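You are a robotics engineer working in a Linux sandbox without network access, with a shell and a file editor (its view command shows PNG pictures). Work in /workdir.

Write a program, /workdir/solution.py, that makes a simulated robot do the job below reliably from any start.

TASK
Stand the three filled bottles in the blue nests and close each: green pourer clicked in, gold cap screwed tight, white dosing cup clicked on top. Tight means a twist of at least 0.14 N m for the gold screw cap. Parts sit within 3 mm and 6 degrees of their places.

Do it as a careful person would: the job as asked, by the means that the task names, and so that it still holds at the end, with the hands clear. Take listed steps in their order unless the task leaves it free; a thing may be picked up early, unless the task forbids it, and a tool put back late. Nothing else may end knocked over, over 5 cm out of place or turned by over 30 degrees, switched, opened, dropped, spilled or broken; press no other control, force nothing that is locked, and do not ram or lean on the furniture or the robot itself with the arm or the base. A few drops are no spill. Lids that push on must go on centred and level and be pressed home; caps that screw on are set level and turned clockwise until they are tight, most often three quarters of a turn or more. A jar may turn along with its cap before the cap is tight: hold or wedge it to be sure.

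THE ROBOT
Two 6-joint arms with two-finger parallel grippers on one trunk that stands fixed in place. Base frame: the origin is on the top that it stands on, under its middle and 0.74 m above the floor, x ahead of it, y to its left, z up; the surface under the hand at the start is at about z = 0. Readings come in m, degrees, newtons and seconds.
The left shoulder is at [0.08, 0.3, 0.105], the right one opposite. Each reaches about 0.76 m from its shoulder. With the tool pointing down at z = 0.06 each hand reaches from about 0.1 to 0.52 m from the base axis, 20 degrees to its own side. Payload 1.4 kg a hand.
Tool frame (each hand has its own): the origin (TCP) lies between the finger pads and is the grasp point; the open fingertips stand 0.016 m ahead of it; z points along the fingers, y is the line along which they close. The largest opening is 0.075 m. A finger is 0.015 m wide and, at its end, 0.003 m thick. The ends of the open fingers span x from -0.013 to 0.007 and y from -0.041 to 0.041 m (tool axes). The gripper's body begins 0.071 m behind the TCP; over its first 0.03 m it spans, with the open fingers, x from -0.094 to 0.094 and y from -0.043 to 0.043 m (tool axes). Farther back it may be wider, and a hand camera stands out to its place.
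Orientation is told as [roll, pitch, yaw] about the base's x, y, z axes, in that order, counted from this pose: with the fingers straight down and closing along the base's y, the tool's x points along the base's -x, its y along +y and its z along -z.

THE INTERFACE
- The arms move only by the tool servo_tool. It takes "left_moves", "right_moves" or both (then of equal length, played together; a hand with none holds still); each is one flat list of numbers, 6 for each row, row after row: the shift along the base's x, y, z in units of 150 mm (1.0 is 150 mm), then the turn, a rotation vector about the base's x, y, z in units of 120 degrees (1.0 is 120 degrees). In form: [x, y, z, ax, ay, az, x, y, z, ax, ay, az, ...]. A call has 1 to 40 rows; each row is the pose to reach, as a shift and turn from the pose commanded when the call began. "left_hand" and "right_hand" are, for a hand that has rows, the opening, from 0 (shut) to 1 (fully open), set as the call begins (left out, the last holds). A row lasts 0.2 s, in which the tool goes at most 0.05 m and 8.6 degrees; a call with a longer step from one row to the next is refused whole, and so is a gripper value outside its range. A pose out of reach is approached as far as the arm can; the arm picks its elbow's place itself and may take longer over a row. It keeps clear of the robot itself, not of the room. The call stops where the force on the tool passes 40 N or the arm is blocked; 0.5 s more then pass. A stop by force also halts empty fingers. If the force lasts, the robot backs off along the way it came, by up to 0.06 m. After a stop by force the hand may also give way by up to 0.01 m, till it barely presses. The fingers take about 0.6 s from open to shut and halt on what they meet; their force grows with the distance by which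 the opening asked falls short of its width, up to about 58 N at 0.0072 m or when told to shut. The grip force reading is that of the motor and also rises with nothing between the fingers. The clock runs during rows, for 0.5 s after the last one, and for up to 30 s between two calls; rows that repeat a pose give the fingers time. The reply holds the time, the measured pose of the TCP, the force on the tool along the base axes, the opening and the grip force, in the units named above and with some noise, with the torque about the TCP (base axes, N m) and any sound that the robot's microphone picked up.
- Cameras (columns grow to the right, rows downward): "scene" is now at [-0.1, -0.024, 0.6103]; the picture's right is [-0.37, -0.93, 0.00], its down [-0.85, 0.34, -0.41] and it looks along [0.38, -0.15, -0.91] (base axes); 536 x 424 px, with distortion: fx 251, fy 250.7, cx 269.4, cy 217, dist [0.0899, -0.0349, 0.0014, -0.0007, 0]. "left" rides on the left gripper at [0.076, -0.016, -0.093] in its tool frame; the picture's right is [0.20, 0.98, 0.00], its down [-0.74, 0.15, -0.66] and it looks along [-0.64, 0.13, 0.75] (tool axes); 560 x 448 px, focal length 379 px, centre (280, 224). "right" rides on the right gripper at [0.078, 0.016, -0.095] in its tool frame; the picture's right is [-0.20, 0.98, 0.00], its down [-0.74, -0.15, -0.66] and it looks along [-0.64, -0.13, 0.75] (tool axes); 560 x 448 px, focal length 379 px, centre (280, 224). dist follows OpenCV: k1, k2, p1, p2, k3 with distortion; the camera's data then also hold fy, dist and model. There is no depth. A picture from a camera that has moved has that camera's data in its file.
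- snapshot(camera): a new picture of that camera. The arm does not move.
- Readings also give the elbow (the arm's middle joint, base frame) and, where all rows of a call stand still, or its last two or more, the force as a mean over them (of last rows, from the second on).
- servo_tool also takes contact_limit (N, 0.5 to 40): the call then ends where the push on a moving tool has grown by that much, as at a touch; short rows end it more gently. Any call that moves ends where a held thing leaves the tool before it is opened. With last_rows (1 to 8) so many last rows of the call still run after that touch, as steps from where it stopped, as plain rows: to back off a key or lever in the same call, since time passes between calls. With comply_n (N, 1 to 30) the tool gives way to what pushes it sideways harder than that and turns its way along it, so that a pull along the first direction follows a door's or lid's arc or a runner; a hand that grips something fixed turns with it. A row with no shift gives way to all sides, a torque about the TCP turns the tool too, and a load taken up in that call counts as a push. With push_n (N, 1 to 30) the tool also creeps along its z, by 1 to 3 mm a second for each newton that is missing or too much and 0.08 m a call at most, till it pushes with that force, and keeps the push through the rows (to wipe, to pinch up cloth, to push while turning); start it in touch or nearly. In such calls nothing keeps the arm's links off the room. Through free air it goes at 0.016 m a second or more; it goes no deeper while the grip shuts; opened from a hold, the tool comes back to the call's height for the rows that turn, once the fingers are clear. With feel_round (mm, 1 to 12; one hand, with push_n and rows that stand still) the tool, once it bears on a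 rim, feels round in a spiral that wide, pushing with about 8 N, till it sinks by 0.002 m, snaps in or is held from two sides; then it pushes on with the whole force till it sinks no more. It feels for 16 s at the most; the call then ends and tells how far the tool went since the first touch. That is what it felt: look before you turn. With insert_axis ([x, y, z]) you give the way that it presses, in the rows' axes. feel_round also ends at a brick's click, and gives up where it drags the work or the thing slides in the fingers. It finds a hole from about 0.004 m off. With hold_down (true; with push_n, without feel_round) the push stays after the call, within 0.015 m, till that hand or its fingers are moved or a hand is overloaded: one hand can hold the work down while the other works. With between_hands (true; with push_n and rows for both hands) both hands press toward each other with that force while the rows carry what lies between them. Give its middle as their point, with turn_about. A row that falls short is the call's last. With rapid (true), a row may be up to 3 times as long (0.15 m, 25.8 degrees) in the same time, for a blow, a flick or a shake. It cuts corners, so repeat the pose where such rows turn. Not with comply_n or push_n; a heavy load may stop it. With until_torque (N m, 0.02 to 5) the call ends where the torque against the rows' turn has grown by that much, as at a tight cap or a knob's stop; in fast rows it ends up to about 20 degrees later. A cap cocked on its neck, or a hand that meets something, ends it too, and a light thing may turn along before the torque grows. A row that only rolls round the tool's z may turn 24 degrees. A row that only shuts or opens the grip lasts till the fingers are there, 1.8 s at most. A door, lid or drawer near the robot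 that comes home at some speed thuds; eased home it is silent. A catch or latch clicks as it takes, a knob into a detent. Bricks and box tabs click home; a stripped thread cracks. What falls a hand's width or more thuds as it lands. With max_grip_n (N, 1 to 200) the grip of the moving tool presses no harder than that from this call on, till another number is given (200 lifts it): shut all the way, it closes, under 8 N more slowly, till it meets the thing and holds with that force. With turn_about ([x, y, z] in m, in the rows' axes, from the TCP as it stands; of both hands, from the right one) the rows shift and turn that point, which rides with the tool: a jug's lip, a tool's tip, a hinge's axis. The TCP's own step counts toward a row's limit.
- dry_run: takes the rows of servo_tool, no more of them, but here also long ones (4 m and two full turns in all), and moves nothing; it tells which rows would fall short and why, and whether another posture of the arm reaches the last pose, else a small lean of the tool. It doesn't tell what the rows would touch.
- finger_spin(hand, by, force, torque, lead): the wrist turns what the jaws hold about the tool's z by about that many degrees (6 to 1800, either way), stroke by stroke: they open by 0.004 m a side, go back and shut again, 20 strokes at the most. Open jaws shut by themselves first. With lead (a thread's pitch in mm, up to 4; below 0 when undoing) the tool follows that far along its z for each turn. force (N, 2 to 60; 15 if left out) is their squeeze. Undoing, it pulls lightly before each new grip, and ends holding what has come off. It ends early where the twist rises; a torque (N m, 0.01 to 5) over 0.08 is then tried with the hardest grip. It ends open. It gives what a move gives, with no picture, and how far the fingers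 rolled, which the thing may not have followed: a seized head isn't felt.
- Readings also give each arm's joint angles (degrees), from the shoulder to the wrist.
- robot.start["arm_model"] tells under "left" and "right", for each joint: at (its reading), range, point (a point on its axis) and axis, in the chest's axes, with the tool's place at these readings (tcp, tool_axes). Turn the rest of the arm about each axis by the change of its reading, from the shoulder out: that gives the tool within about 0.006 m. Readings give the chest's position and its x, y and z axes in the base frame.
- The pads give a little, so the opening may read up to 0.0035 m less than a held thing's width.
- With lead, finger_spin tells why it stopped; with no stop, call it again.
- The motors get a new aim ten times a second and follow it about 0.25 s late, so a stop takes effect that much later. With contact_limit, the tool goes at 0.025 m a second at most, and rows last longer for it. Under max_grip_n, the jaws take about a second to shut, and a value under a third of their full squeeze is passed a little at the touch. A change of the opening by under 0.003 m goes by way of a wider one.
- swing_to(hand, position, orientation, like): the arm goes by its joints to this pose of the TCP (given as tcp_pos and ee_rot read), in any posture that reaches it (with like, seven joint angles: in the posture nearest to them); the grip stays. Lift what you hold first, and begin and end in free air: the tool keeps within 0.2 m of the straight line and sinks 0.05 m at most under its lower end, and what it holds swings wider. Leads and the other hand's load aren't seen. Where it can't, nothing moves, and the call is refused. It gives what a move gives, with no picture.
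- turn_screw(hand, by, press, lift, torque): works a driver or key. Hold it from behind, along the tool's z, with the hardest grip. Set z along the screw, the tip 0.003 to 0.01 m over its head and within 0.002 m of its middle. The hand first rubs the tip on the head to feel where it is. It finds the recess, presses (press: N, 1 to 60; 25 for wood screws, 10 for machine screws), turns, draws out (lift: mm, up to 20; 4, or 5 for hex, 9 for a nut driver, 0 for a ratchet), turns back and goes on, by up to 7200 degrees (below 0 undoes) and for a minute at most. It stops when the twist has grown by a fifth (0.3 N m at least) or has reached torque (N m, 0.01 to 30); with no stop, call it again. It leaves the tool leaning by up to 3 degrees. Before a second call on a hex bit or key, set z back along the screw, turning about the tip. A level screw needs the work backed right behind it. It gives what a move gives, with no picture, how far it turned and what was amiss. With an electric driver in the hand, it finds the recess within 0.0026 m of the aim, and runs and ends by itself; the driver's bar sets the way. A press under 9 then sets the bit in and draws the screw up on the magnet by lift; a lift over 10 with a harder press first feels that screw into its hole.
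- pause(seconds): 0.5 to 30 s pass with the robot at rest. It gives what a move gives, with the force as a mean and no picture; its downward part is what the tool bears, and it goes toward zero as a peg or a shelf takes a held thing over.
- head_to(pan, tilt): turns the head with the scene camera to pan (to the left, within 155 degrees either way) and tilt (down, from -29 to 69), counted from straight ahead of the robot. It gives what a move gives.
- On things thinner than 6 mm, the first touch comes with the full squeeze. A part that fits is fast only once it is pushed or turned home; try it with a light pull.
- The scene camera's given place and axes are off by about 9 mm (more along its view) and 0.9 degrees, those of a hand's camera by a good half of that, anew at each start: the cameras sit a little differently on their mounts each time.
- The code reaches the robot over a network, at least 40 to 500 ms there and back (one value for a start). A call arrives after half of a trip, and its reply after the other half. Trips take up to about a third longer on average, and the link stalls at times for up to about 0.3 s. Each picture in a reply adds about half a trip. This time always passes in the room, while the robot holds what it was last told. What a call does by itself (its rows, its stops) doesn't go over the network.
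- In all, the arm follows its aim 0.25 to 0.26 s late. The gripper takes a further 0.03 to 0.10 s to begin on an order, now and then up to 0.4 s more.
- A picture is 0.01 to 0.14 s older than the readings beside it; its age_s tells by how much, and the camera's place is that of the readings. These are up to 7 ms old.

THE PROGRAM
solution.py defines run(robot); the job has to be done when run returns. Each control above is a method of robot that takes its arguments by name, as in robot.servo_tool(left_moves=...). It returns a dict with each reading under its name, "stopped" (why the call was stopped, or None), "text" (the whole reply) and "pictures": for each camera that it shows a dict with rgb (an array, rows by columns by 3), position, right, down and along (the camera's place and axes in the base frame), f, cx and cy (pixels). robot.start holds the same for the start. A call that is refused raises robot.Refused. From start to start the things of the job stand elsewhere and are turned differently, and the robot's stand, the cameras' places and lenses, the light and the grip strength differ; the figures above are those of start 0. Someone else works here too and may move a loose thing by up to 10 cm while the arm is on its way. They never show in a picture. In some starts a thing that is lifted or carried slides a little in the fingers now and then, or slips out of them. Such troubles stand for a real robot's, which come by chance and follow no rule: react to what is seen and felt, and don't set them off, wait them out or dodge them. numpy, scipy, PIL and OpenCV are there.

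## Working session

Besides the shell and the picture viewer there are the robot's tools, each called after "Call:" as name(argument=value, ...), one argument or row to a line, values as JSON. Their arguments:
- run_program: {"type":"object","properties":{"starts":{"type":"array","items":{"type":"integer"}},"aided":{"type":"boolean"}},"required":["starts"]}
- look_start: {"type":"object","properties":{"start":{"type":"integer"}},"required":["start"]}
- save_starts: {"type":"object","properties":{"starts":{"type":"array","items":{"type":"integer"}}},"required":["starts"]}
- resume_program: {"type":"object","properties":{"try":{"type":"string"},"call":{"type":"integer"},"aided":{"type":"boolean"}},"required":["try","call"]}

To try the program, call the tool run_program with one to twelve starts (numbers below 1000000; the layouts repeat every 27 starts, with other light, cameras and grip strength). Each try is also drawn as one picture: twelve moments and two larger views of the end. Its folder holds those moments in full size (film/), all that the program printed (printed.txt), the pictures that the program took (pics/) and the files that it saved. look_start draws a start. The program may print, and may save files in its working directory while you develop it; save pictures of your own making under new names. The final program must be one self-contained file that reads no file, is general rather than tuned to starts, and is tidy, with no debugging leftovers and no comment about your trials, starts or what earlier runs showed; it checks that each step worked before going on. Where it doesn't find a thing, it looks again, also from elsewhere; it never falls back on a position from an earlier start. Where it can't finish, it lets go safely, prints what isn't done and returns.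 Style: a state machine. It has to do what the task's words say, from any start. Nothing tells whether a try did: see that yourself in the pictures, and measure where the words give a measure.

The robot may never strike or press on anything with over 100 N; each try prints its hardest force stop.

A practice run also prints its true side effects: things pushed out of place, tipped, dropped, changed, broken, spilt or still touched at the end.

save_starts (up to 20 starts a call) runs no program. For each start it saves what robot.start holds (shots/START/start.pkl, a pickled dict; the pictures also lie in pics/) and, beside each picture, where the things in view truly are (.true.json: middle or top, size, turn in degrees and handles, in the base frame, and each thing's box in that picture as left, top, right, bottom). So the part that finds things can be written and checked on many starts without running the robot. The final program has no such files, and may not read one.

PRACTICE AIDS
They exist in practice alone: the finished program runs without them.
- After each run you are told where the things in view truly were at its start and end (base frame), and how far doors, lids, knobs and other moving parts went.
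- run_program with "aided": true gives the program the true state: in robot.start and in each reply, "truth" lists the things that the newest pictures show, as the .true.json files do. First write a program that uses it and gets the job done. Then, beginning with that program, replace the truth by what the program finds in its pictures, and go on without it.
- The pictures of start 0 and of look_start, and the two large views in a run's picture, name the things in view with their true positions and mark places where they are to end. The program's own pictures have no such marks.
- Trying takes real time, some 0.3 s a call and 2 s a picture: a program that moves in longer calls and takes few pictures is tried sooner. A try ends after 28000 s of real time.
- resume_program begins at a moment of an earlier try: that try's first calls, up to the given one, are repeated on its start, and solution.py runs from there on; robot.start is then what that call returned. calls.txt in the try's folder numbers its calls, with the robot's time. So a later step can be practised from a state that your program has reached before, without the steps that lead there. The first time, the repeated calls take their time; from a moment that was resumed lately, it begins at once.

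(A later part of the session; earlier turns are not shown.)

View /workdir/dev/m0.png

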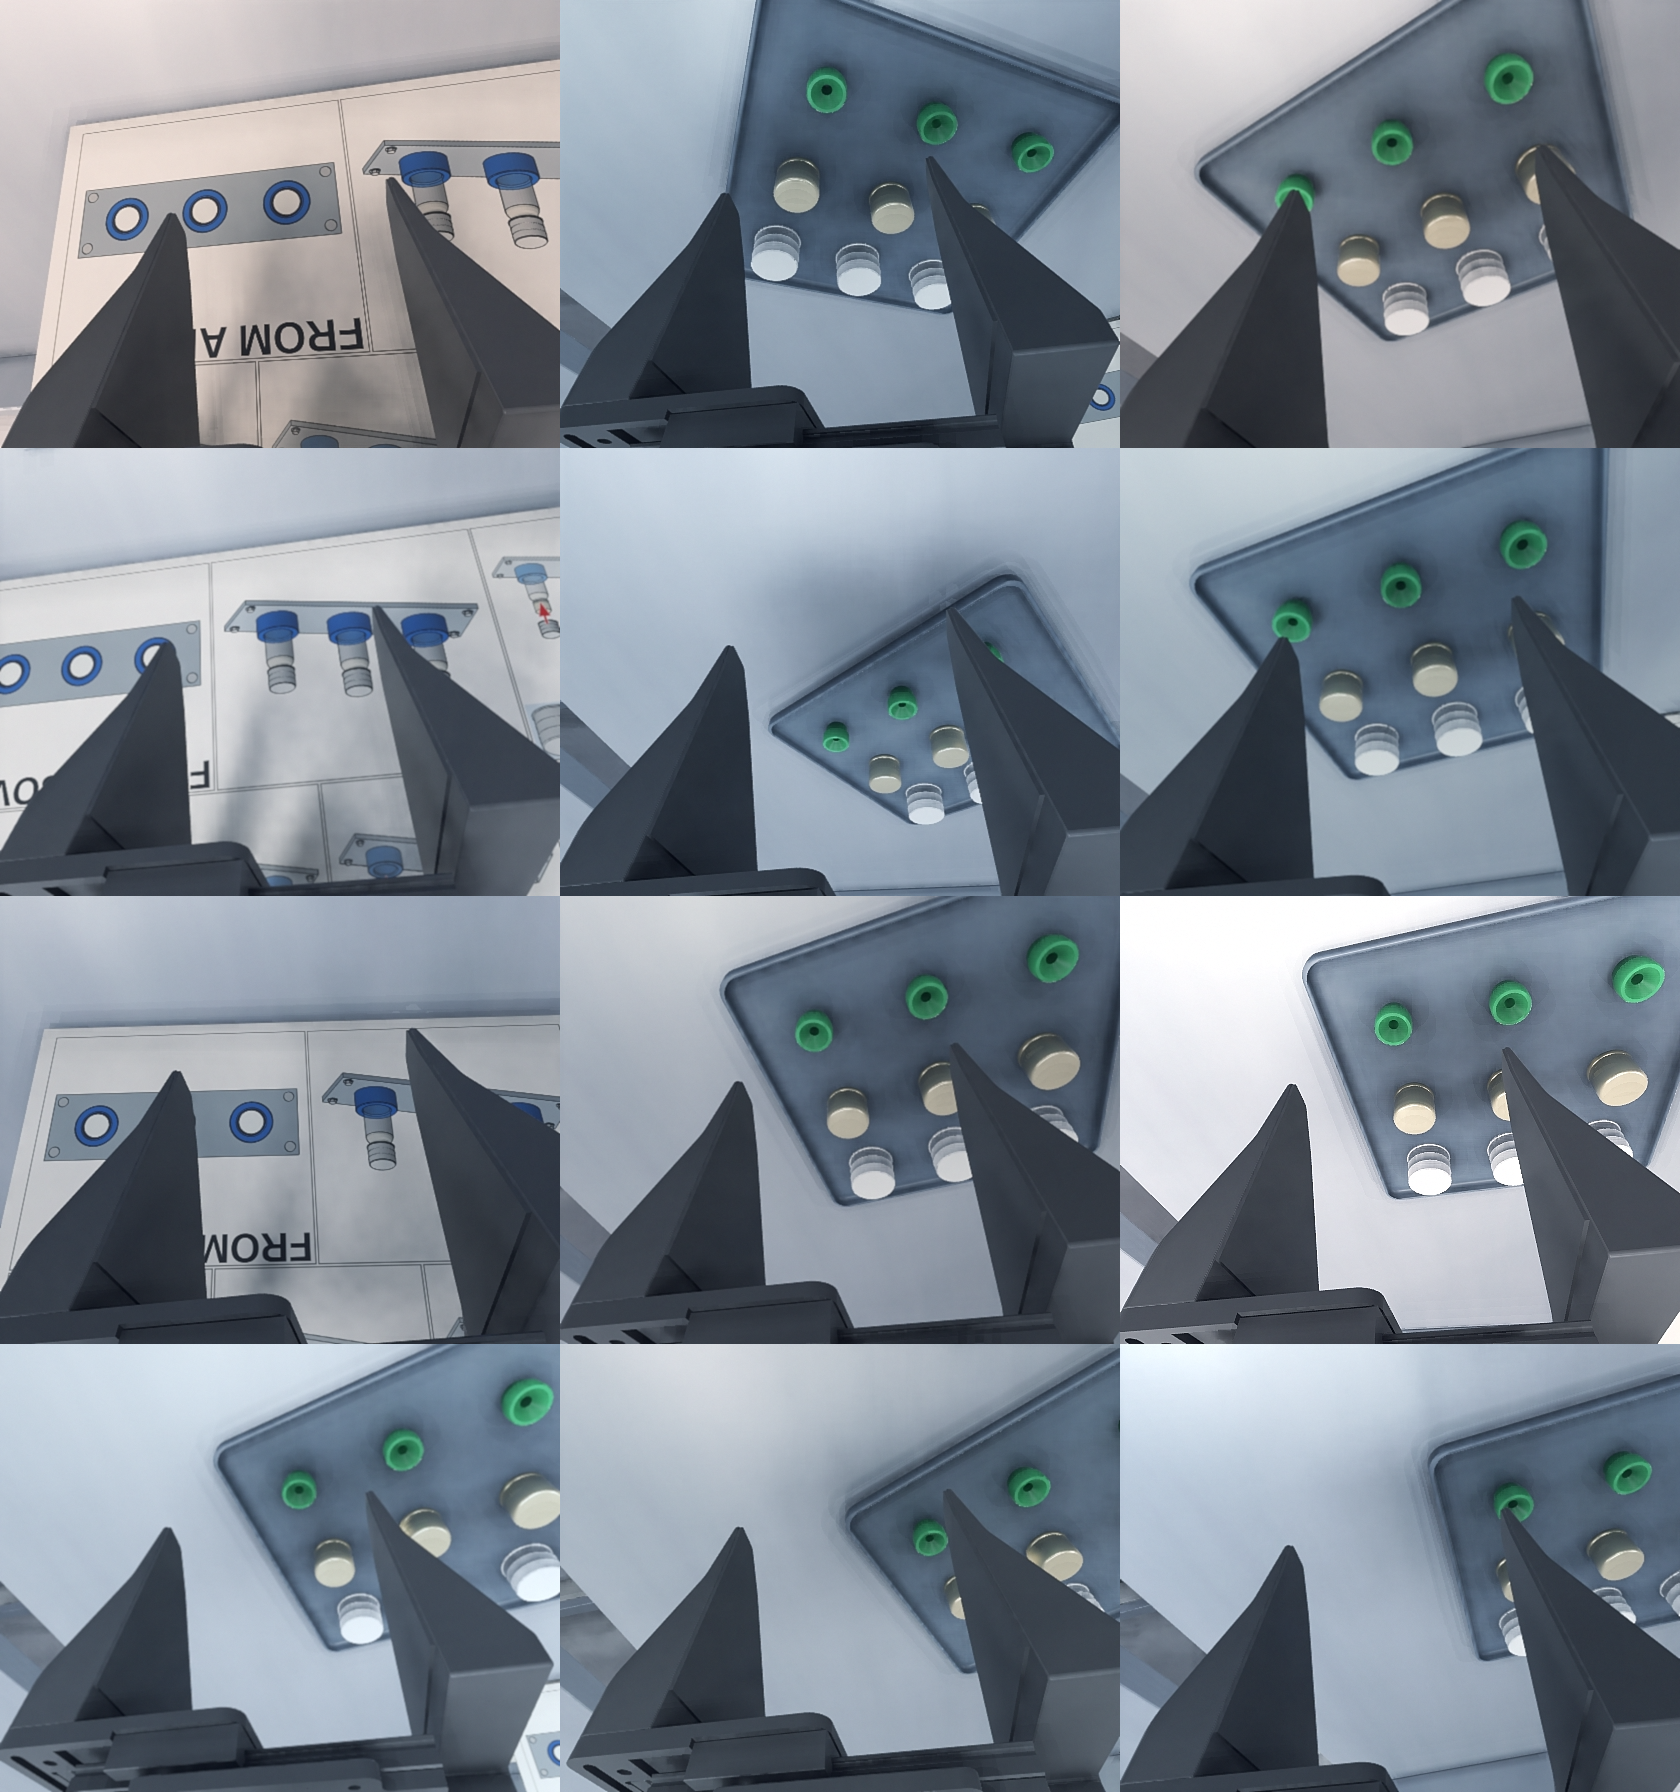

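View /workdir/dev/s0.png

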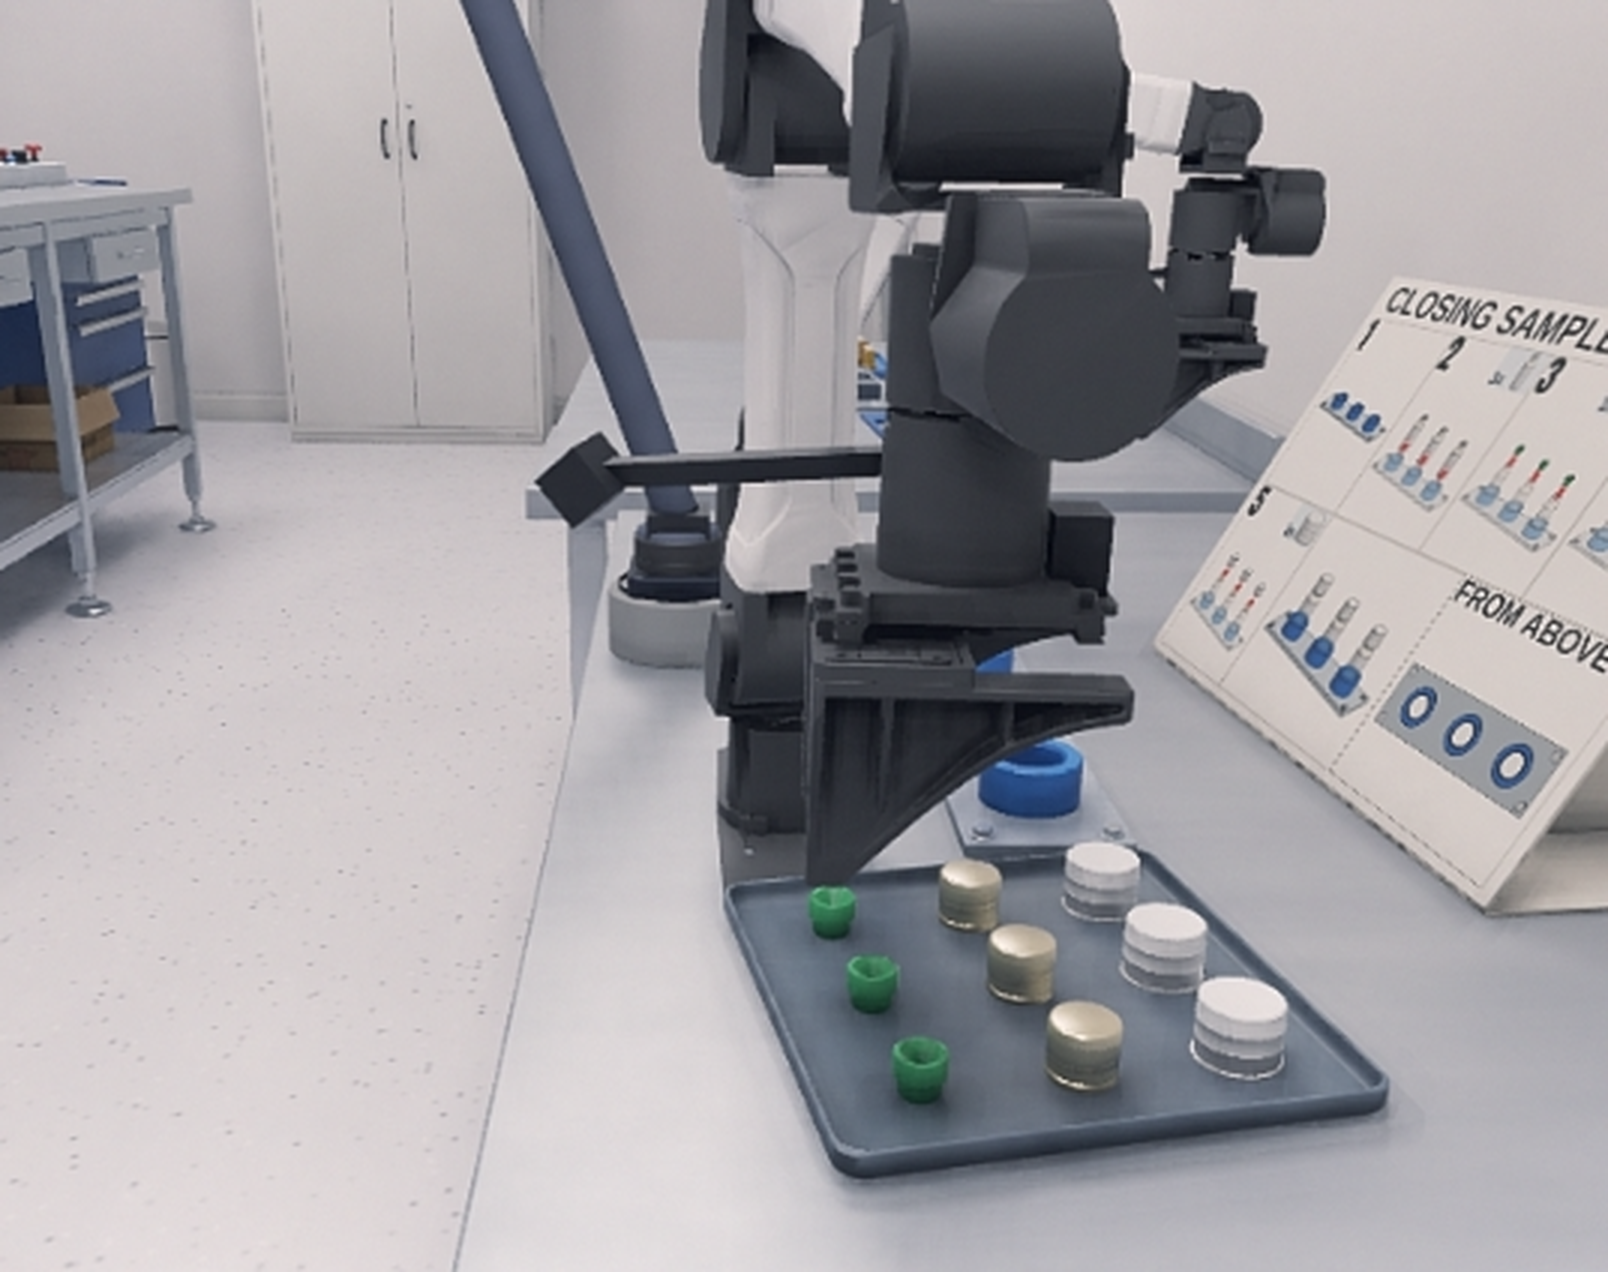

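```bash
cd /workdir; cat > dev/k0.py <<'EOF'
import pickle,json,numpy as np,cv2
from scipy.spatial.transform import Rotation as Rot
np.set_printoptions(precision=4,suppress=True,linewidth=150)
def zero_model(m):
    at=np.radians(m['at']);P=np.array(m['point']);A=np.array(m['axis']);tcp=np.array(m['tcp']);T=np.array(m['tool_axes']).T
    ref=np.radians([0,0,0,90,90,90,0])
    P=P.copy();A=A.copy()
    for j in range(7):
        if np.linalg.norm(A[j])<.5: continue
        R=Rot.from_rotvec(A[j]/np.linalg.norm(A[j])*(ref[j]-at[j])).as_matrix()
        for k in range(j+1,7):
            P[k]=P[j]+R@(P[k]-P[j]);A[k]=R@A[k]
        tcp=P[j]+R@(tcp-P[j]);T=R@T
    return P,A,tcp,T
for s in [0,1,5]:
    d=pickle.load(open(f'shots/{s}/start.pkl','rb'))
    for h in ['left','right']:
        P,A,t,T=zero_model(d['arm_model'][h]);print(s,h);print(np.hstack([P,A]));print(t,T.ravel())
R0=np.diag([-1.,1,-1])
for s in range(27):
    d=pickle.load(open(f'shots/{s}/start.pkl','rb'))
    o=[]
    for h in ['left','right']:
        R=Rot.from_euler('xyz',d[h+'_ee_rot'],degrees=True).as_matrix()@R0
        p=d['pictures'][h]
        o.append(R.T@(p['position']-np.array(d[h+'_tcp_pos'])));o.append(R.T@p['along'])
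    p=d['pictures']['scene'];hsv=cv2.cvtColor(p['rgb'],cv2.COLOR_RGB2HSV)
    m=((hsv[...,0]>98)&(hsv[...,0]<115)&(hsv[...,1]>150)&(hsv[...,2]>90)).astype(np.uint8)
    n,l,st,c=cv2.connectedComponentsWithStats(m)
    N=[]
    for i in range(1,n):
        if st[i,4]<60: continue
        K=np.array([[p['f'],0,p['cx']],[0,p['fy'],p['cy']],[0,0,1]])
        u=cv2.undistortPoints(c[i][None,None],K,p['dist'])[0,0]
        r=u[0]*p['right']+u[1]*p['down']+p['along']
        X=p['position']+r*(0.02-p['position'][2])/r[2]
        if np.hypot(*X[:2])<.7:N.append(X[:2].round(3).tolist())
    print(s,*o,N)
EOF
python3 dev/k0.py
```

```text
0 left
[[ 0.06    0.3    -0.0409  0.      0.     -1.    ]
 [ 0.08    0.2999 -0.      0.      1.      0.    ]
 [ 0.08    0.2999 -0.      0.      0.      0.    ]
 [ 0.08    0.3     0.264   0.      1.     -0.    ]
 [ 0.325   0.3     0.324   0.      1.     -0.    ]
 [ 0.3645  0.2999  0.25    1.     -0.     -0.0001]
 [ 0.325   0.3     0.2147  0.0001  0.      1.    ]]
[0.2809 0.2999 0.0838] [-1.      0.     -0.0001  0.      1.     -0.      0.0002 -0.0001 -1.    ]
0 right
[[ 0.06   -0.3    -0.0409  0.      0.      1.    ]
 [ 0.08   -0.2999  0.     -0.0001  1.      0.    ]
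 [ 0.08   -0.2999  0.      0.      0.      0.    ]
 [ 0.08   -0.2999  0.264  -0.0001  1.     -0.    ]
 [ 0.325  -0.2999  0.324  -0.0001  1.     -0.    ]
 [ 0.3645 -0.3     0.25   -1.     -0.0001  0.    ]
 [ 0.3249 -0.3     0.2147  0.     -0.     -1.    ]]
[ 0.281  -0.3     0.0838] [-1.     -0.0001  0.     -0.0001  1.     -0.      0.      0.     -1.    ]
1 left
[[ 0.06    0.3    -0.0409  0.      0.     -1.    ]
 [ 0.08    0.2999 -0.     -0.0001  1.      0.    ]
 [ 0.08    0.2999 -0.      0.      0.      0.    ]
 [ 0.08    0.3     0.264  -0.0001  1.      0.    ]
 [ 0.325   0.3     0.324  -0.0001  1.      0.    ]
 [ 0.3645  0.3     0.25    1.      0.0001 -0.0001]
 [ 0.325   0.3     0.2147  0.      0.      1.    ]]
[0.281  0.3    0.0837] [-1.     -0.0001 -0.     -0.0001  1.     -0.      0.     -0.     -1.    ]
1 right
[[ 0.06   -0.3    -0.0409  0.      0.      1.    ]
 [ 0.08   -0.2999  0.     -0.      1.      0.    ]
 [ 0.08   -0.2999  0.      0.      0.      0.    ]
 [ 0.0799 -0.3     0.264  -0.      1.     -0.    ]
 [ 0.325  -0.3     0.3241 -0.      1.     -0.    ]
 [ 0.3645 -0.2999  0.2501 -1.     -0.     -0.    ]
 [ 0.325  -0.3     0.2148 -0.      0.0001 -1.    ]]
[ 0.281  -0.3     0.0838] [-1.     -0.0001 -0.     -0.0001  1.      0.0001  0.      0.     -1.    ]
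5 left
[[ 0.06    0.3    -0.0409  0.      0.     -1.    ]
 [ 0.08    0.3     0.     -0.      1.      0.    ]
 [ 0.08    0.3     0.      0.      0.      0.    ]
 [ 0.08    0.2999  0.2641 -0.      1.     -0.    ]
 [ 0.3249  0.3     0.324  -0.      1.     -0.    ]
 [ 0.3645  0.3     0.25    1.      0.     -0.    ]
 [ 0.3249  0.3     0.2147  0.     -0.      1.    ]]
[0.2809 0.3    0.0838] [-1. -0. -0.  0.  1.  0.  0.  0. -1.]
5 right
[[ 0.06   -0.3    -0.0409  0.      0.      1.    ]
 [ 0.08   -0.3    -0.      0.0001  1.      0.    ]
 [ 0.08   -0.3    -0.      0.      0.      0.    ]
 [ 0.08   -0.2999  0.2641  0.0001  1.     -0.    ]
 [ 0.325  -0.3     0.324   0.0001  1.     -0.    ]
 [ 0.3645 -0.3     0.25   -1.      0.0001  0.0001]
 [ 0.325  -0.3     0.2147 -0.0001  0.0001 -1.    ]]
[ 0.281  -0.3     0.0837] [-1.      0.     -0.0001  0.      1.      0.0001  0.0001  0.     -1.    ]
0 [ 0.0764 -0.0146 -0.0934] [-0.6431  0.1335  0.7539] [ 0.0773  0.0161 -0.095 ] [-0.6436 -0.1325  0.7539] [[0.214, -0.314], [0.215, -0.21], [0.216, -0.107]]
1 [ 0.0792 -0.0161 -0.0954] [-0.6426  0.133   0.7545] [ 0.0779  0.0167 -0.0952] [-0.6415 -0.1342  0.7552] [[0.168, 0.293], [0.172, 0.195], [0.176, 0.096]]
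2 [ 0.079  -0.0162 -0.0954] [-0.6433  0.1347  0.7537] [ 0.0775  0.0167 -0.0951] [-0.644  -0.1315  0.7536] [[0.197, -0.14], [0.198, -0.334]]
3 [ 0.0772 -0.0172 -0.0949] [-0.644   0.1324  0.7535] [ 0.0783  0.0159 -0.0951] [-0.6432 -0.1337  0.7539] [[0.22, -0.089], [0.203, -0.183], [0.203, -0.286]]
4 [ 0.0766 -0.0164 -0.0953] [-0.6424  0.133   0.7547] [ 0.0779  0.016  -0.0953] [-0.6417 -0.1341  0.7552] [[0.19, -0.183], [0.188, -0.274]]
5 [ 0.0796 -0.0158 -0.0953] [-0.6421  0.1334  0.7548] [ 0.0775  0.0165 -0.095 ] [-0.6425 -0.1331  0.7547] [[0.219, -0.154], [0.203, -0.247], [0.201, -0.348]]
6 [ 0.0792 -0.0154 -0.0955] [-0.644   0.1315  0.7537] [ 0.0776  0.0164 -0.0951] [-0.6442 -0.1346  0.7529] [[0.189, -0.281], [0.195, -0.203], [0.184, -0.165], [0.195, -0.104], [0.184, -0.066]]
7 [ 0.077  -0.0151 -0.0954] [-0.6422  0.1322  0.7551] [ 0.0776  0.0162 -0.0953] [-0.6423 -0.1352  0.7545] [[0.209, -0.296], [0.21, -0.196], [0.211, -0.097]]
8 [ 0.0791 -0.0156 -0.095 ] [-0.6427  0.1327  0.7545] [ 0.0777  0.0166 -0.0953] [-0.6423 -0.133   0.7549] [[0.184, -0.34], [0.182, -0.244], [0.18, -0.146]]
9 [ 0.0785 -0.017  -0.0954] [-0.6436  0.1344  0.7535] [ 0.0788  0.0165 -0.0945] [-0.6442 -0.1316  0.7534] [[0.186, -0.283], [0.188, -0.186], [0.188, -0.087]]
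10 [ 0.0774 -0.0173 -0.0953] [-0.6418  0.1332  0.7551] [ 0.081   0.0164 -0.0929] [-0.6431 -0.1335  0.7542] [[0.191, -0.095], [0.18, -0.179], [0.192, -0.301]]
11 [ 0.0797 -0.0155 -0.0953] [-0.6427  0.1328  0.7545] [ 0.0777  0.0164 -0.0953] [-0.6423 -0.1336  0.7546] [[0.158, -0.154], [0.165, -0.349]]
12 [ 0.0771 -0.015  -0.0952] [-0.6432  0.1337  0.7541] [ 0.0774  0.0161 -0.095 ] [-0.6441 -0.1326  0.7534] [[0.203, -0.296], [0.226, -0.184], [0.211, -0.091]]
13 [ 0.0776 -0.0144 -0.0953] [-0.6438  0.1316  0.7538] [ 0.0773  0.0163 -0.0954] [-0.6437 -0.1356  0.7532] [[0.226, -0.321], [0.226, -0.221], [0.223, -0.117]]
14 [ 0.0789 -0.0153 -0.0953] [-0.6427  0.1312  0.7548] [ 0.0775  0.0165 -0.0953] [-0.6437 -0.134   0.7535] [[0.211, -0.333], [0.208, -0.228], [0.212, -0.129]]
15 [ 0.0761 -0.0153 -0.0957] [-0.6432  0.1334  0.754 ] [ 0.0775  0.0155 -0.0953] [-0.6427 -0.1327  0.7546] [[0.181, -0.237], [0.181, -0.139]]
16 [ 0.0793 -0.0156 -0.0953] [-0.6428  0.1334  0.7543] [ 0.0779  0.0166 -0.0953] [-0.6427 -0.1329  0.7545] [[0.175, 0.171], [0.174, 0.269], [0.173, 0.368]]
17 [ 0.0776 -0.0173 -0.0951] [-0.6434  0.1329  0.7539] [ 0.0787  0.0159 -0.0954] [-0.6436 -0.1338  0.7536] [[0.201, -0.198], [0.201, -0.299]]
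18 [ 0.0772 -0.0174 -0.0953] [-0.6423  0.1321  0.755 ] [ 0.0785  0.0159 -0.0952] [-0.642  -0.1336  0.755 ] [[0.205, -0.103], [0.205, -0.203], [0.208, -0.314]]
19 [ 0.0772 -0.0178 -0.0953] [-0.6437  0.132   0.7537] [ 0.0783  0.0159 -0.0952] [-0.643  -0.1352  0.7539] [[0.187, -0.193], [0.186, -0.094]]
20 [ 0.0797 -0.0158 -0.0951] [-0.644   0.134   0.7534] [ 0.0776  0.0165 -0.0952] [-0.6436 -0.1336  0.7536] [[0.181, -0.181], [0.187, -0.26]]
21 [ 0.0784 -0.0145 -0.0951] [-0.6432  0.1323  0.7542] [ 0.0773  0.0165 -0.0954] [-0.6429 -0.1339  0.7542] [[0.191, -0.305], [0.212, -0.199], [0.199, -0.107]]
22 [ 0.0772 -0.015  -0.0953] [-0.6436  0.1321  0.7539] [ 0.0776  0.0157 -0.0952] [-0.6436 -0.1338  0.7535] [[0.208, -0.259], [0.192, -0.308]]
23 [ 0.078  -0.015  -0.0954] [-0.6426  0.1329  0.7545] [ 0.0772  0.0162 -0.0953] [-0.6436 -0.1345  0.7534] [[0.204, -0.303], [0.202, -0.203], [0.202, -0.103]]
24 [ 0.0793 -0.0166 -0.0955] [-0.6431  0.1335  0.754 ] [ 0.078   0.0168 -0.0953] [-0.6427 -0.1324  0.7546] [[0.21, -0.327], [0.202, -0.228], [0.204, -0.126]]
25 [ 0.0772 -0.0168 -0.0952] [-0.6447  0.1326  0.753 ] [ 0.078   0.0156 -0.0948] [-0.6446 -0.1339  0.7527] [[0.125, -0.133], [0.126, -0.237], [0.127, -0.341]]
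26 [ 0.0772 -0.0176 -0.0956] [-0.6434  0.1323  0.754 ] [ 0.0783  0.0159 -0.0951] [-0.6432 -0.1347  0.7537] [[0.185, -0.1], [0.185, -0.199], [0.184, -0.317]]
```

```bash
cd /workdir; cat > dev/lib0.py <<'EOF'
import numpy as np, cv2, pickle, time
from scipy.spatial.transform import Rotation as Rot
np.set_printoptions(precision=4,suppress=True,linewidth=170)
R0=np.diag([-1.,1,-1])
def rv(v): return Rot.from_rotvec(v).as_matrix()
def lg(R): return Rot.from_matrix(R).as_rotvec()
def down(yaw,pitch=0,roll=0): return rv([0,0,np.radians(yaw)])@rv([0,np.radians(pitch),0])@rv([np.radians(roll),0,0])@R0
class Kin:
    def __init__(s,hand):
        g=1 if hand=='left' else -1
        s.g=g
        s.P=np.array([[.06,.3*g,.064],[.08,.3*g,.105],[.08,.3*g,.369],[.325,.3*g,.429],[.3645,.3*g,.355],[.325,.3*g,.3197]])
        s.A=np.array([[0,0,-g],[0,1,0],[0,1,0],[0,1,0],[g,0,0],[0,0,g]],float)
        s.tcp=np.array([.281,.3*g,.1888]);s.ref=np.radians([0,0,90,90,90,0])
        s.lo=np.radians([-148,-88,2,-88,2,-118]);s.hi=np.radians([173,118,175,88,178,118])
    def fk(s,q,full=False):
        R=np.eye(3);t=np.zeros(3);P=[];A=[]
        for j in range(6):
            P.append(R@s.P[j]+t);A.append(R@s.A[j])
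            Rj=cv2.Rodrigues(s.A[j]*(q[j]-s.ref[j]))[0]
            t=t+R@(s.P[j]-Rj@s.P[j]);R=R@Rj
        p=R@s.tcp+t
        return (p,R@R0,np.array(P),np.array(A)) if full else (p,R@R0)
    def ik(s,p,R,q=None):
        if q is None:
            w=p-0.044*R[:,0]-0.165*R[:,2];az=np.arctan2(w[1]-s.P[0,1],w[0]-s.P[0,0])
            yaw=np.arctan2(R[0,1]*-1,R[1,1]);d=(yaw-az+np.pi)%(2*np.pi)-np.pi
            q=np.array([-s.g*az,0,1.7,1.4,np.pi/2,s.g*d])
        q=q.copy()
        for i in range(60):
            a,B,P,A=s.fk(q,True);e=np.r_[p-a,.2*lg(R@B.T)]
            if np.abs(e).max()<1e-6:break
            J=np.vstack([np.cross(A,a-P).T,.2*A.T]);dq=np.linalg.solve(J.T@J+1e-5*np.eye(6),J.T@e)
            q+=dq*min(1,.4/np.abs(dq).max())
        return q,np.abs(e).max()<1e-4
LOG=[]
class Arm:
    def __init__(s,robot,hand,st=None):
        s.r=robot;s.h=hand;s.k=Kin(hand);s.take(st or robot.start);s.cp=s.p.copy();s.cR=s.R.copy()
    def take(s,d):
        s.d=d;h=s.h
        s.p=np.array(d[h+'_tcp_pos']);s.R=Rot.from_euler('xyz',d[h+'_ee_rot'],degrees=True).as_matrix()@R0
        s.q=np.radians(np.delete(d[h+'_joint angles'],2));s.f=np.array(d[h+'_wrist_force']);s.open=d[h+'_opening']
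    def show(s,tag=''):
        d=s.d;h=s.h
        print(f"{tag} t={d['time_s']} p={s.p} rot={d[h+'_ee_rot']} c-p={(s.cp-s.p)*1000} q={np.degrees(s.q).round(1)} F={s.f} T={d[h+'_wrist_torque']} op={s.open} g={d[h+'_gripper_force']} stop={d['stopped']}",flush=True)
    def extra(s):
        print('   |',' | '.join(l for l in s.d['text'].split('\n') if not l.startswith(('left_','right_','chest','time_s','head pan','truth'))))
    def rows(s,poses,**kw):
        flat=[]
        for p,R in poses: flat+=list((p-s.cp)/.15)+list(lg(R@s.cR.T)/np.radians(120))
        if 'hand' in kw: kw[s.h+'_hand']=kw.pop('hand')
        d=s.r.servo_tool(**{s.h+'_moves':[float(x) for x in flat]},**kw)
        s.cp,s.cR=poses[-1][0].copy(),poses[-1][1].copy();s.take(d)
        LOG.append(dict(kind='move',hand=s.h,cp=s.cp.copy(),cR=s.cR.copy(),kw=kw,d={k:v for k,v in d.items() if k!='pictures'}))
        return d
    def line(s,p,R=None,step=.03,hold=1,**kw):
        R=s.cR if R is None else R;p=np.array(p,float);w=lg(R@s.cR.T)
        n=int(max(1,np.ceil(np.linalg.norm(p-s.cp)/step),np.ceil(np.degrees(np.linalg.norm(w))/7)))
        return s.rows([(s.cp+(p-s.cp)*i/n,rv(w*i/n)@s.cR) for i in range(1,n+1)]+[(p,R)]*hold,**kw)
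    def joint(s,p,R,**kw):
        q0,_=s.k.ik(s.cp,s.cR,s.q);q1,ok=s.k.ik(np.array(p,float),R)
        if not ok or (q1<s.k.lo).any() or (q1>s.k.hi).any(): print('IK?',np.degrees(q1),ok)
        n=int(np.ceil(np.degrees(np.abs(q1-q0).max()+abs(q1[0]-q0[0]))/7))+1
        n=max(n,int(np.linalg.norm(p-s.cp)/.03))
        ps=[s.k.fk(q0+(q1-q0)*i/n) for i in range(1,n+1)]+[(np.array(p,float),R)]
        for i in range(0,len(ps),40): d=s.rows(ps[i:i+40],**kw)
        return d
    def to(s,p,R=None,it=2,**kw):
        R=s.cR if R is None else R;p=np.array(p,float)
        for i in range(it):
            s.line(s.cp+p-s.p,R@s.R.T@s.cR,**kw)
    def grip(s,w,**kw): return s.rows([(s.cp,s.cR)]*1,hand=w,**kw)
    def snap(s,cam=None,tag=''):
        d=s.r.snapshot(camera=cam or s.h)
        if s.h+'_tcp_pos' in d: s.take(d)
        LOG.append(dict(kind='snap',hand=s.h,cam=cam or s.h,tag=tag,d=d));return d
def dump(name='log.pkl'): pickle.dump(LOG,open(name,'wb'))
EOF
cat > dev/e1.py <<'EOF'
def run(robot):
    import os;print(os.getcwd(),os.path.exists('/workdir/dev/lib0.py'))
    a=Arm(robot,'right')
    t=time.time();d=a.rows([(a.cp,a.cR)]*2);print(d['text'],list(d),list(d['pictures']),time.time()-t)
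    t=time.time();d=a.snap();print(d['text'],list(d),time.time()-t)
    a.line(a.cp+[0,0,.03]);a.show()
    for az,r,z,dy,pit in [(-60,.25,.15,0,0),(-50,.25,.12,0,0),(-50,.25,.12,60,0),(-50,.25,.12,-60,0),(-45,.3,.08,0,0),(-45,.22,.08,0,0),(-30,.2,.15,0,0),(0,.15,.14,0,0),(0,.15,.07,0,0),(30,.18,.14,0,0),(50,.24,.14,0,0),(50,.24,.07,0,0),(50,.24,.14,60,0),(60,.36,.15,0,0),(62,.42,.15,0,0),(62,.42,.125,0,0)]:
        p=np.array([.06+r*np.cos(np.radians(az)),-.3+r*np.sin(np.radians(az)),z])
        a.joint(p,down(az+dy,pit));a.show();a.extra();a.snap()
    dump()
EOF
cat dev/lib0.py dev/e1.py > solution.py
```

```text
(no output)
```

Call:
run_program(
  starts=[0],
  aided=true,
)

```text
start 0: the program ran to its end; ended at 40 s after 35 calls; force stops 0; side effects: none; picture: runs/005_start0/film.png
truly, at the start (base frame, m): filled amber bottle middle [0.254, 0.073, 0.047], turned -89.0 degrees; filled amber bottle middle [0.192, 0.159, 0.047], turned -102.0 degrees; filled amber bottle middle [0.096, 0.071, 0.047], turned -64.0 degrees; green pourer middle [0.178, -0.485, 0.013], turned -173.0 degrees; gold screw cap middle [0.244, -0.477, 0.016], turned -173.0 degrees; white dosing cup middle [0.309, -0.469, 0.017], turned -173.0 degrees; green pourer middle [0.186, -0.55, 0.013], turned -173.0 degrees; gold screw cap middle [0.252, -0.543, 0.016], turned -173.0 degrees; white dosing cup middle [0.317, -0.535, 0.017], turned -173.0 degrees; green pourer middle [0.194, -0.616, 0.013], turned -173.0 degrees; gold screw cap middle [0.26, -0.608, 0.016], turned -173.0 degrees; white dosing cup middle [0.325, -0.6, 0.017], turned -173.0 degrees; grey closure tray middle [0.252, -0.543, 0.006], turned -83.0 degrees
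truly, at the end (base frame, m): filled amber bottle middle [0.254, 0.073, 0.047], turned -89.0 degrees; filled amber bottle middle [0.192, 0.159, 0.047], turned -102.0 degrees; filled amber bottle middle [0.096, 0.071, 0.047], turned -64.0 degrees; green pourer middle [0.178, -0.485, 0.013], turned -173.0 degrees; gold screw cap middle [0.244, -0.477, 0.016], turned -173.0 degrees; white dosing cup middle [0.309, -0.469, 0.017], turned -173.0 degrees; green pourer middle [0.186, -0.55, 0.013], turned -173.0 degrees; gold screw cap middle [0.252, -0.543, 0.016], turned -173.0 degrees; white dosing cup middle [0.317, -0.535, 0.017], turned -173.0 degrees; green pourer middle [0.194, -0.616, 0.013], turned -173.0 degrees; gold screw cap middle [0.26, -0.608, 0.016], turned -173.0 degrees; white dosing cup middle [0.325, -0.6, 0.017], turned -173.0 degrees; leaflet middle [0.437, -0.156, 0.133], turned -84.0 degrees
 -0.6] q=[  0.2 -16.3 130.9  65.3  90.    0.1] F=[0.4 0.7 1.1] T=[0.0, 0.02, 0.05] op=0.0749 g=0.1 stop=None
   | right joints allow a turn about the tool's z of: [120.0, -120.0]
 t=29.0 p=[ 0.2159 -0.21    0.1391] rot=[0.2, -0.1, 29.9] c-p=[-0.0154 -0.      0.9   ] q=[ 29.8 -10.5 110.9  79.5  89.8   0. ] F=[-0.6 -0.5 -0.6] T=[0.02, -0.01, -0.01] op=0.0749 g=0.0 stop=None
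   | right joints allow a turn about the tool's z of: [130.0, -130.0]
 t=31.2 p=[ 0.2134 -0.1176  0.1402] rot=[0.1, 0.1, 49.9] c-p=[ 0.869   1.4507 -0.2   ] q=[49.9  2.4 98.8 79.  89.9  0. ] F=[ 0.7 -1.4 -0.3] T=[0.01, 0.01, 0.01] op=0.0749 g=0.1 stop=None
   | right joints allow a turn about the tool's z of: [120.0, -120.0]
 t=32.9 p=[ 0.2132 -0.1154  0.0719] rot=[0.1, -0.2, 49.9] c-p=[ 1.069  -0.7493 -1.9   ] q=[ 50.1   3.7 112.9  63.2  89.9   0.2] F=[0.5 0.9 0.7] T=[-0.03, 0.0, -0.01] op=0.0749 g=0.1 stop=None
   | right joints allow a turn about the tool's z of: [120.0, -120.0]
 t=35.7 p=[ 0.2152 -0.1162  0.1367] rot=[0.3, 0.2, 109.5] c-p=[-0.931   0.0507  3.3   ] q=[ 58.1  -1.1 103.1  78.4  90.  -51.5] F=[ 0.5  0.7 -1.1] T=[0.03, -0.01, -0.03] op=0.0749 g=0.1 stop=None
   | right joints allow a turn about the tool's z of: [180.0, -60.0]
IK? [60.     31.8264 57.9647 90.2088 90.      0.    ] True
 t=38.0 p=[ 0.2382 -0.0109  0.1543] rot=[0.0, -0.8, 68.4] c-p=[ 1.8    22.6691 -4.3   ] q=[59.5 25.3 66.6 87.3 89.9 -9. ] F=[ 0.1 -2.6 -0.9] T=[-0.02, 0.04, 0.04] op=0.0749 g=0.1 stop=None
   | right hand out of reach, approached as far as the arm can: row 8 (row 8: joint 4 at its end (1 is at the shoulder); short by 0.008 m and 3.0 degrees) | right joints allow a turn about the tool's z of: [130.0, -110.0]
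IK? [ 62.      60.7861   6.5507 112.6031  90.      -0.    ] False
 t=38.8 p=[ 0.2393 -0.0084  0.1536] rot=[-0.1, -0.7, 68.5] c-p=[17.8781 79.238  -3.6   ] q=[59.5 26.1 65.7 87.5 90.  -9. ] F=[-0.2 -0.6 -1.9] T=[-0.01, -0.01, 0.0] op=0.0749 g=0.0 stop=None
   | right hand out of reach, approached as far as the arm can: row 1 (row 1: joint 4 at its end (1 is at the shoulder); short by 0.007 m and 0.0 degrees) | right joints allow a turn about the tool's z of: [130.0, -110.0]
IK? [ 62.      55.1968  22.8304 101.9726  90.       0.    ] True
 t=40.1 p=[ 0.2384 -0.0078  0.1296] rot=[0.0, -0.6, 68.5] c-p=[18.7781 78.638  -4.6   ] q=[59.7 25.2 72.6 81.6 89.9 -8.9] F=[-0.3  0.9  0.7] T=[0.01, 0.01, 0.01] op=0.0749 g=0.1 stop=None
   | right joints allow a turn about the tool's z of: [130.0, -110.0]
```

```bash
cd /workdir; ls runs/005_start0 runs/005_start0/pics | head -30; cat runs/005_start0/printed.txt | cut -c1-330 | head -75; head -20 runs/005_start0/calls.txt | cut -c1-200
```

```text
runs/005_start0:
calls.txt
film
film.png
log.pkl
pics
printed.txt
solution.py

runs/005_start0/pics:
000_left.json
000_left.png
000_right.json
000_right.png
000_scene.json
000_scene.png
002_right.json
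002_right.png
006_right.json
006_right.png
008_right.json
008_right.png
010_right.json
010_right.png
013_right.json
013_right.png
015_right.json
015_right.png
017_right.json
017_right.png
/workdir/runs/005_start0 True
time_s: 1.0
left_tcp_pos: [0.3971, 0.2963, 0.119]
left_ee_rot: [-0.2, 1.3, 0.0]
left_wrist_force: [-0.6, 0.3, -0.1]
left_mean force: [0.02, 0.05, 0.2]
left_wrist_torque: [0.0, 0.0, 0.03]
left_opening: 0.075
left_gripper_force: 0.1
left_joint angles: [0.4, 25.7, 0.0, 74.5, 81.1, 89.8, 0.5]
left_elbow: [0.1925, 0.3006, 0.3419]
right_tcp_pos: [0.0837, -0.6432, 0.1261]
right_ee_rot: [-0.7, 0.7, -0.3]
right_wrist_force: [-0.9, 0.2, -0.3]
right_mean force: [0.05, -0.15, 0.46]
right_wrist_torque: [0.01, 0.01, 0.02]
right_opening: 0.0749
right_gripper_force: 0.1
right_joint angles: [-78.4, 16.6, 0.0, 85.4, 77.4, 90.9, -78.1]
right_elbow: [0.0779, -0.393, 0.3599]
right joints allow a turn about the tool's z of: [210.0, -30.0]
chest position: [0.0, 0.0001, 0.1049]
chest axes: [[1.0, 0.0, 0.0], [0.0, 1.0, 0.0], [0.0, 0.0, 1.0]]
head pan, tilt: [-21.8, 66.0] ['stopped', 'text', 'time_s', 'left_tcp_pos', 'left_ee_rot', 'left_wrist_force', 'left_mean force', 'left_wrist_torque', 'left_opening', 'left_gripper_force', 'left_joint angles', 'left_elbow', 'right_tcp_pos', 'right_ee_rot', 'right_wrist_force', 'right_mean force', 'right_wrist_torque', 'right_ope
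taken ['stopped', 'text', 'taken', 'truth', 'pictures'] 0.8567099571228027
 t=2.0 p=[ 0.0832 -0.6428  0.1568] rot=[-1.2, 0.7, -0.4] c-p=[ 0.8 -0.4 -0.7] q=[-78.5  16.8  78.1  84.1  90.9 -78.1] F=[-0.3  4.7 -3.2] T=[-0.05, -0.02, -0.02] op=0.0749 g=0.2 stop=None
 t=5.8 p=[ 0.1839 -0.5178  0.1499] rot=[-0.2, 0.4, -59.7] c-p=[1.1    1.2936 0.1   ] q=[-60.1   5.4  93.3  81.6  90.2  -0.4] F=[ 0.  -0.6  0.4] T=[0.02, 0.01, 0.0] op=0.0749 g=0.0 stop=None
   | right joints allow a turn about the tool's z of: [120.0, -120.0]
 t=7.4 p=[ 0.2197 -0.4916  0.1192] rot=[0.0, 0.3, -49.9] c-p=[0.9969 0.0889 0.8   ] q=[-50.2   4.9 100.9  74.5  90.1  -0.3] F=[ 1.5 -0.8  0. ] T=[-0.01, 0.06, 0.02] op=0.0749 g=0.0 stop=None
   | right joints allow a turn about the tool's z of: [120.0, -120.0]
 t=10.3 p=[ 0.2201 -0.4913  0.1193] rot=[0.2, 0.2, 9.8] c-p=[ 0.5969 -0.2111  0.7   ] q=[-42.1   0.7 105.2  74.3  90.  -51.9] F=[-3.   1.9 -2.3] T=[-0.02, -0.03, 0.02] op=0.0749 g=0.0 stop=None
   | right joints allow a turn about the tool's z of: [180.0, -60.0]
 t=14.9 p=[ 0.2222 -0.4908  0.12  ] rot=[0.0, 0.0, -109.7] c-p=[-1.5031 -0.7111  0.    ] q=[-57.6   0.5 105.2  74.2  90.   52. ] F=[ 0.   0.6 -0.3] T=[0.0, 0.02, 0.06] op=0.0749 g=0.1 stop=None
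   | right joints allow a turn about the tool's z of: [60.0, -180.0]
 t=17.9 p=[ 0.2702 -0.5105  0.0802] rot=[-0.1, 0.3, -45.4] c-p=[ 1.932 -1.632 -0.2  ] q=[-45.1  16.2  96.3  67.8  90.1   0.3] F=[-1.8  1.9 -0.4] T=[0.05, -0.03, -0.02] op=0.0749 g=0.0 stop=None
   | right joints allow a turn about the tool's z of: [120.0, -120.0]
 t=19.6 p=[ 0.2149 -0.4559  0.0806] rot=[0.0, 0.6, -45.2] c-p=[ 0.6635  0.3365 -0.6   ] q=[-45.2  -0.2 115.1  65.7  90.    0. ] F=[ 1.7 -0.9 -0.4] T=[-0.02, 0.07, -0.04] op=0.0749 g=0.0 stop=None
   | right joints allow a turn about the tool's z of: [120.0, -120.0]
 t=21.6 p=[ 0.2332 -0.3995  0.1482] rot=[0.2, 0.1, -30.1] c-p=[ 0.0051 -0.5     1.8   ] q=[-30.   -6.  105.   81.1  89.8   0.1] F=[-1.1  0.  -1.5] T=[0.01, -0.02, 0.05] op=0.0749 g=0.0 stop=None
   | right joints allow a turn about the tool's z of: [120.0, -130.0]
 t=24.5 p=[ 0.2108 -0.3004  0.1402] rot=[0.1, 0.0, 0.0] c-p=[-0.8  0.4 -0.2] q=[ -0.2 -16.8 115.4  81.4  89.9  -0.2] F=[-0.8  0.8 -0.4] T=[-0.02, 0.02, -0.07] op=0.0749 g=0.0 stop=None
   | right joints allow a turn about the tool's z of: [120.0, -120.0]
 t=26.1 p=[ 0.2099 -0.2993  0.0706] rot=[0.0, -0.1, 0.1] c-p=[ 0.1 -0.7 -0.6] q=[  0.2 -16.3 130.9  65.3  90.    0.1] F=[0.4 0.7 1.1] T=[0.0, 0.02, 0.05] op=0.0749 g=0.1 stop=None
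   | right joints allow a turn about the tool's z of: [120.0, -120.0]
 t=29.0 p=[ 0.2159 -0.21    0.1391] rot=[0.2, -0.1, 29.9] c-p=[-0.0154 -0.      0.9   ] q=[ 29.8 -10.5 110.9  79.5  89.8   0. ] F=[-0.6 -0.5 -0.6] T=[0.02, -0.01, -0.01] op=0.0749 g=0.0 stop=None
   | right joints allow a turn about the tool's z of: [130.0, -130.0]
 t=31.2 p=[ 0.2134 -0.1176  0.1402] rot=[0.1, 0.1, 49.9] c-p=[ 0.869   1.4507 -0.2   ] q=[49.9  2.4 98.8 79.  89.9  0. ] F=[ 0.7 -1.4 -0.3] T=[0.01, 0.01, 0.01] op=0.0749 g=0.1 stop=None
   | right joints allow a turn about the tool's z of: [120.0, -120.0]
 t=32.9 p=[ 0.2132 -0.1154  0.0719] rot=[0.1, -0.2, 49.9] c-p=[ 1.069  -0.7493 -1.9   ] q=[ 50.1   3.7 112.9  63.2  89.9   0.2] F=[0.5 0.9 0.7] T=[-0.03, 0.0, -0.01] op=0.0749 g=0.1 stop=None
   | right joints allow a turn about the tool's z of: [120.0, -120.0]
 t=35.7 p=[ 0.2152 -0.1162  0.1367] rot=[0.3, 0.2, 109.5] c-p=[-0.931   0.0507  3.3   ] q=[ 58.1  -1.1 103.1  78.4  90.  -51.5] F=[ 0.5  0.7 -1.1] T=[0.03, -0.01, -0.03] op=0.0749 g=0.1 stop=None
   | right joints allow a turn about the tool's z of: [180.0, -60.0]
IK? [60.     31.8264 57.9647 90.2088 90.      0.    ] True
 t=38.0 p=[ 0.2382 -0.0109  0.1543] rot=[0.0, -0.8, 68.4] c-p=[ 1.8    22.6691 -4.3   ] q=[59.5 25.3 66.6 87.3 89.9 -9. ] F=[ 0.1 -2.6 -0.9] T=[-0.02, 0.04, 0.04] op=0.0749 g=0.1 stop=None
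   | right hand out of reach, approached as far as the arm can: row 8 (row 8: joint 4 at its end (1 is at the shoulder); short by 0.008 m and 3.0 degrees) | right joints allow a turn about the tool's z of: [130.0, -110.0]
IK? [ 62.      60.7861   6.5507 112.6031  90.      -0.    ] False
 t=38.8 p=[ 0.2393 -0.0084  0.1536] rot=[-0.1, -0.7, 68.5] c-p=[17.8781 79.238  -3.6   ] q=[59.5 26.1 65.7 87.5 90.  -9. ] F=[-0.2 -0.6 -1.9] T=[-0.01, -0.01, 0.0] op=0.0749 g=0.0 stop=None
   | right hand out of reach, approached as far as the arm can: row 1 (row 1: joint 4 at its end (1 is at the shoulder); short by 0.007 m and 0.0 degrees) | right joints allow a turn about the tool's z of: [130.0, -110.0]
IK? [ 62.      55.1968  22.8304 101.9726  90.       0.    ] True
 t=40.1 p=[ 0.2384 -0.0078  0.1296] rot=[0.0, -0.6, 68.5] c-p=[18.7781 78.638  -4.6   ] q=[59.7 25.2 72.6 81.6 89.9 -8.9] F=[-0.3  0.9  0.7] T=[0.01, 0.01, 0.01] op=0.0749 g=0.1 stop=None
   | right joints allow a turn about the tool's z of: [130.0, -110.0]
1 1.0 s servo_tool
2 1.0 s snapshot
3 2.0 s servo_tool
4 5.8 s servo_tool
5 5.8 s snapshot
6 7.4 s servo_tool
7 7.5 s snapshot
8 10.3 s servo_tool
9 10.3 s snapshot
10 14.9 s servo_tool
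11 15.0 s snapshot
12 17.9 s servo_tool
13 18.0 s snapshot
14 19.6 s servo_tool
15 19.7 s snapshot
16 21.6 s servo_tool
17 21.7 s snapshot
18 24.5 s servo_tool
19 24.6 s snapshot
20 26.1 s servo_tool
```

```bash
cd /workdir; cat > dev/mont.py <<'EOF'
import sys,glob,cv2,numpy as np
# mont.py out cols scale files...
out,cols,sc=sys.argv[1],int(sys.argv[2]),float(sys.argv[3]);ims=[]
for f in sys.argv[4:]:
    i=cv2.imread(f);i=cv2.resize(i,(int(560*sc),int(448*sc)),interpolation=cv2.INTER_AREA if sc<1 else cv2.INTER_CUBIC)
    cv2.putText(i,f.split('/')[-1][:-4],(4,14),0,.5,(0,0,255),1);ims.append(i)
while len(ims)%cols: ims.append(ims[0]*0)
cv2.imwrite(out,np.vstack([np.hstack(ims[i:i+cols]) for i in range(0,len(ims),cols)]))
EOF
cd runs/005_start0/pics; python3 ../../../dev/mont.py /workdir/dev/m0.png 3 1 $(ls *right.png | sed -n '4p;6p;7p;10p;11p;13p;14p;15p;18p')
```

```text
(no output)
```

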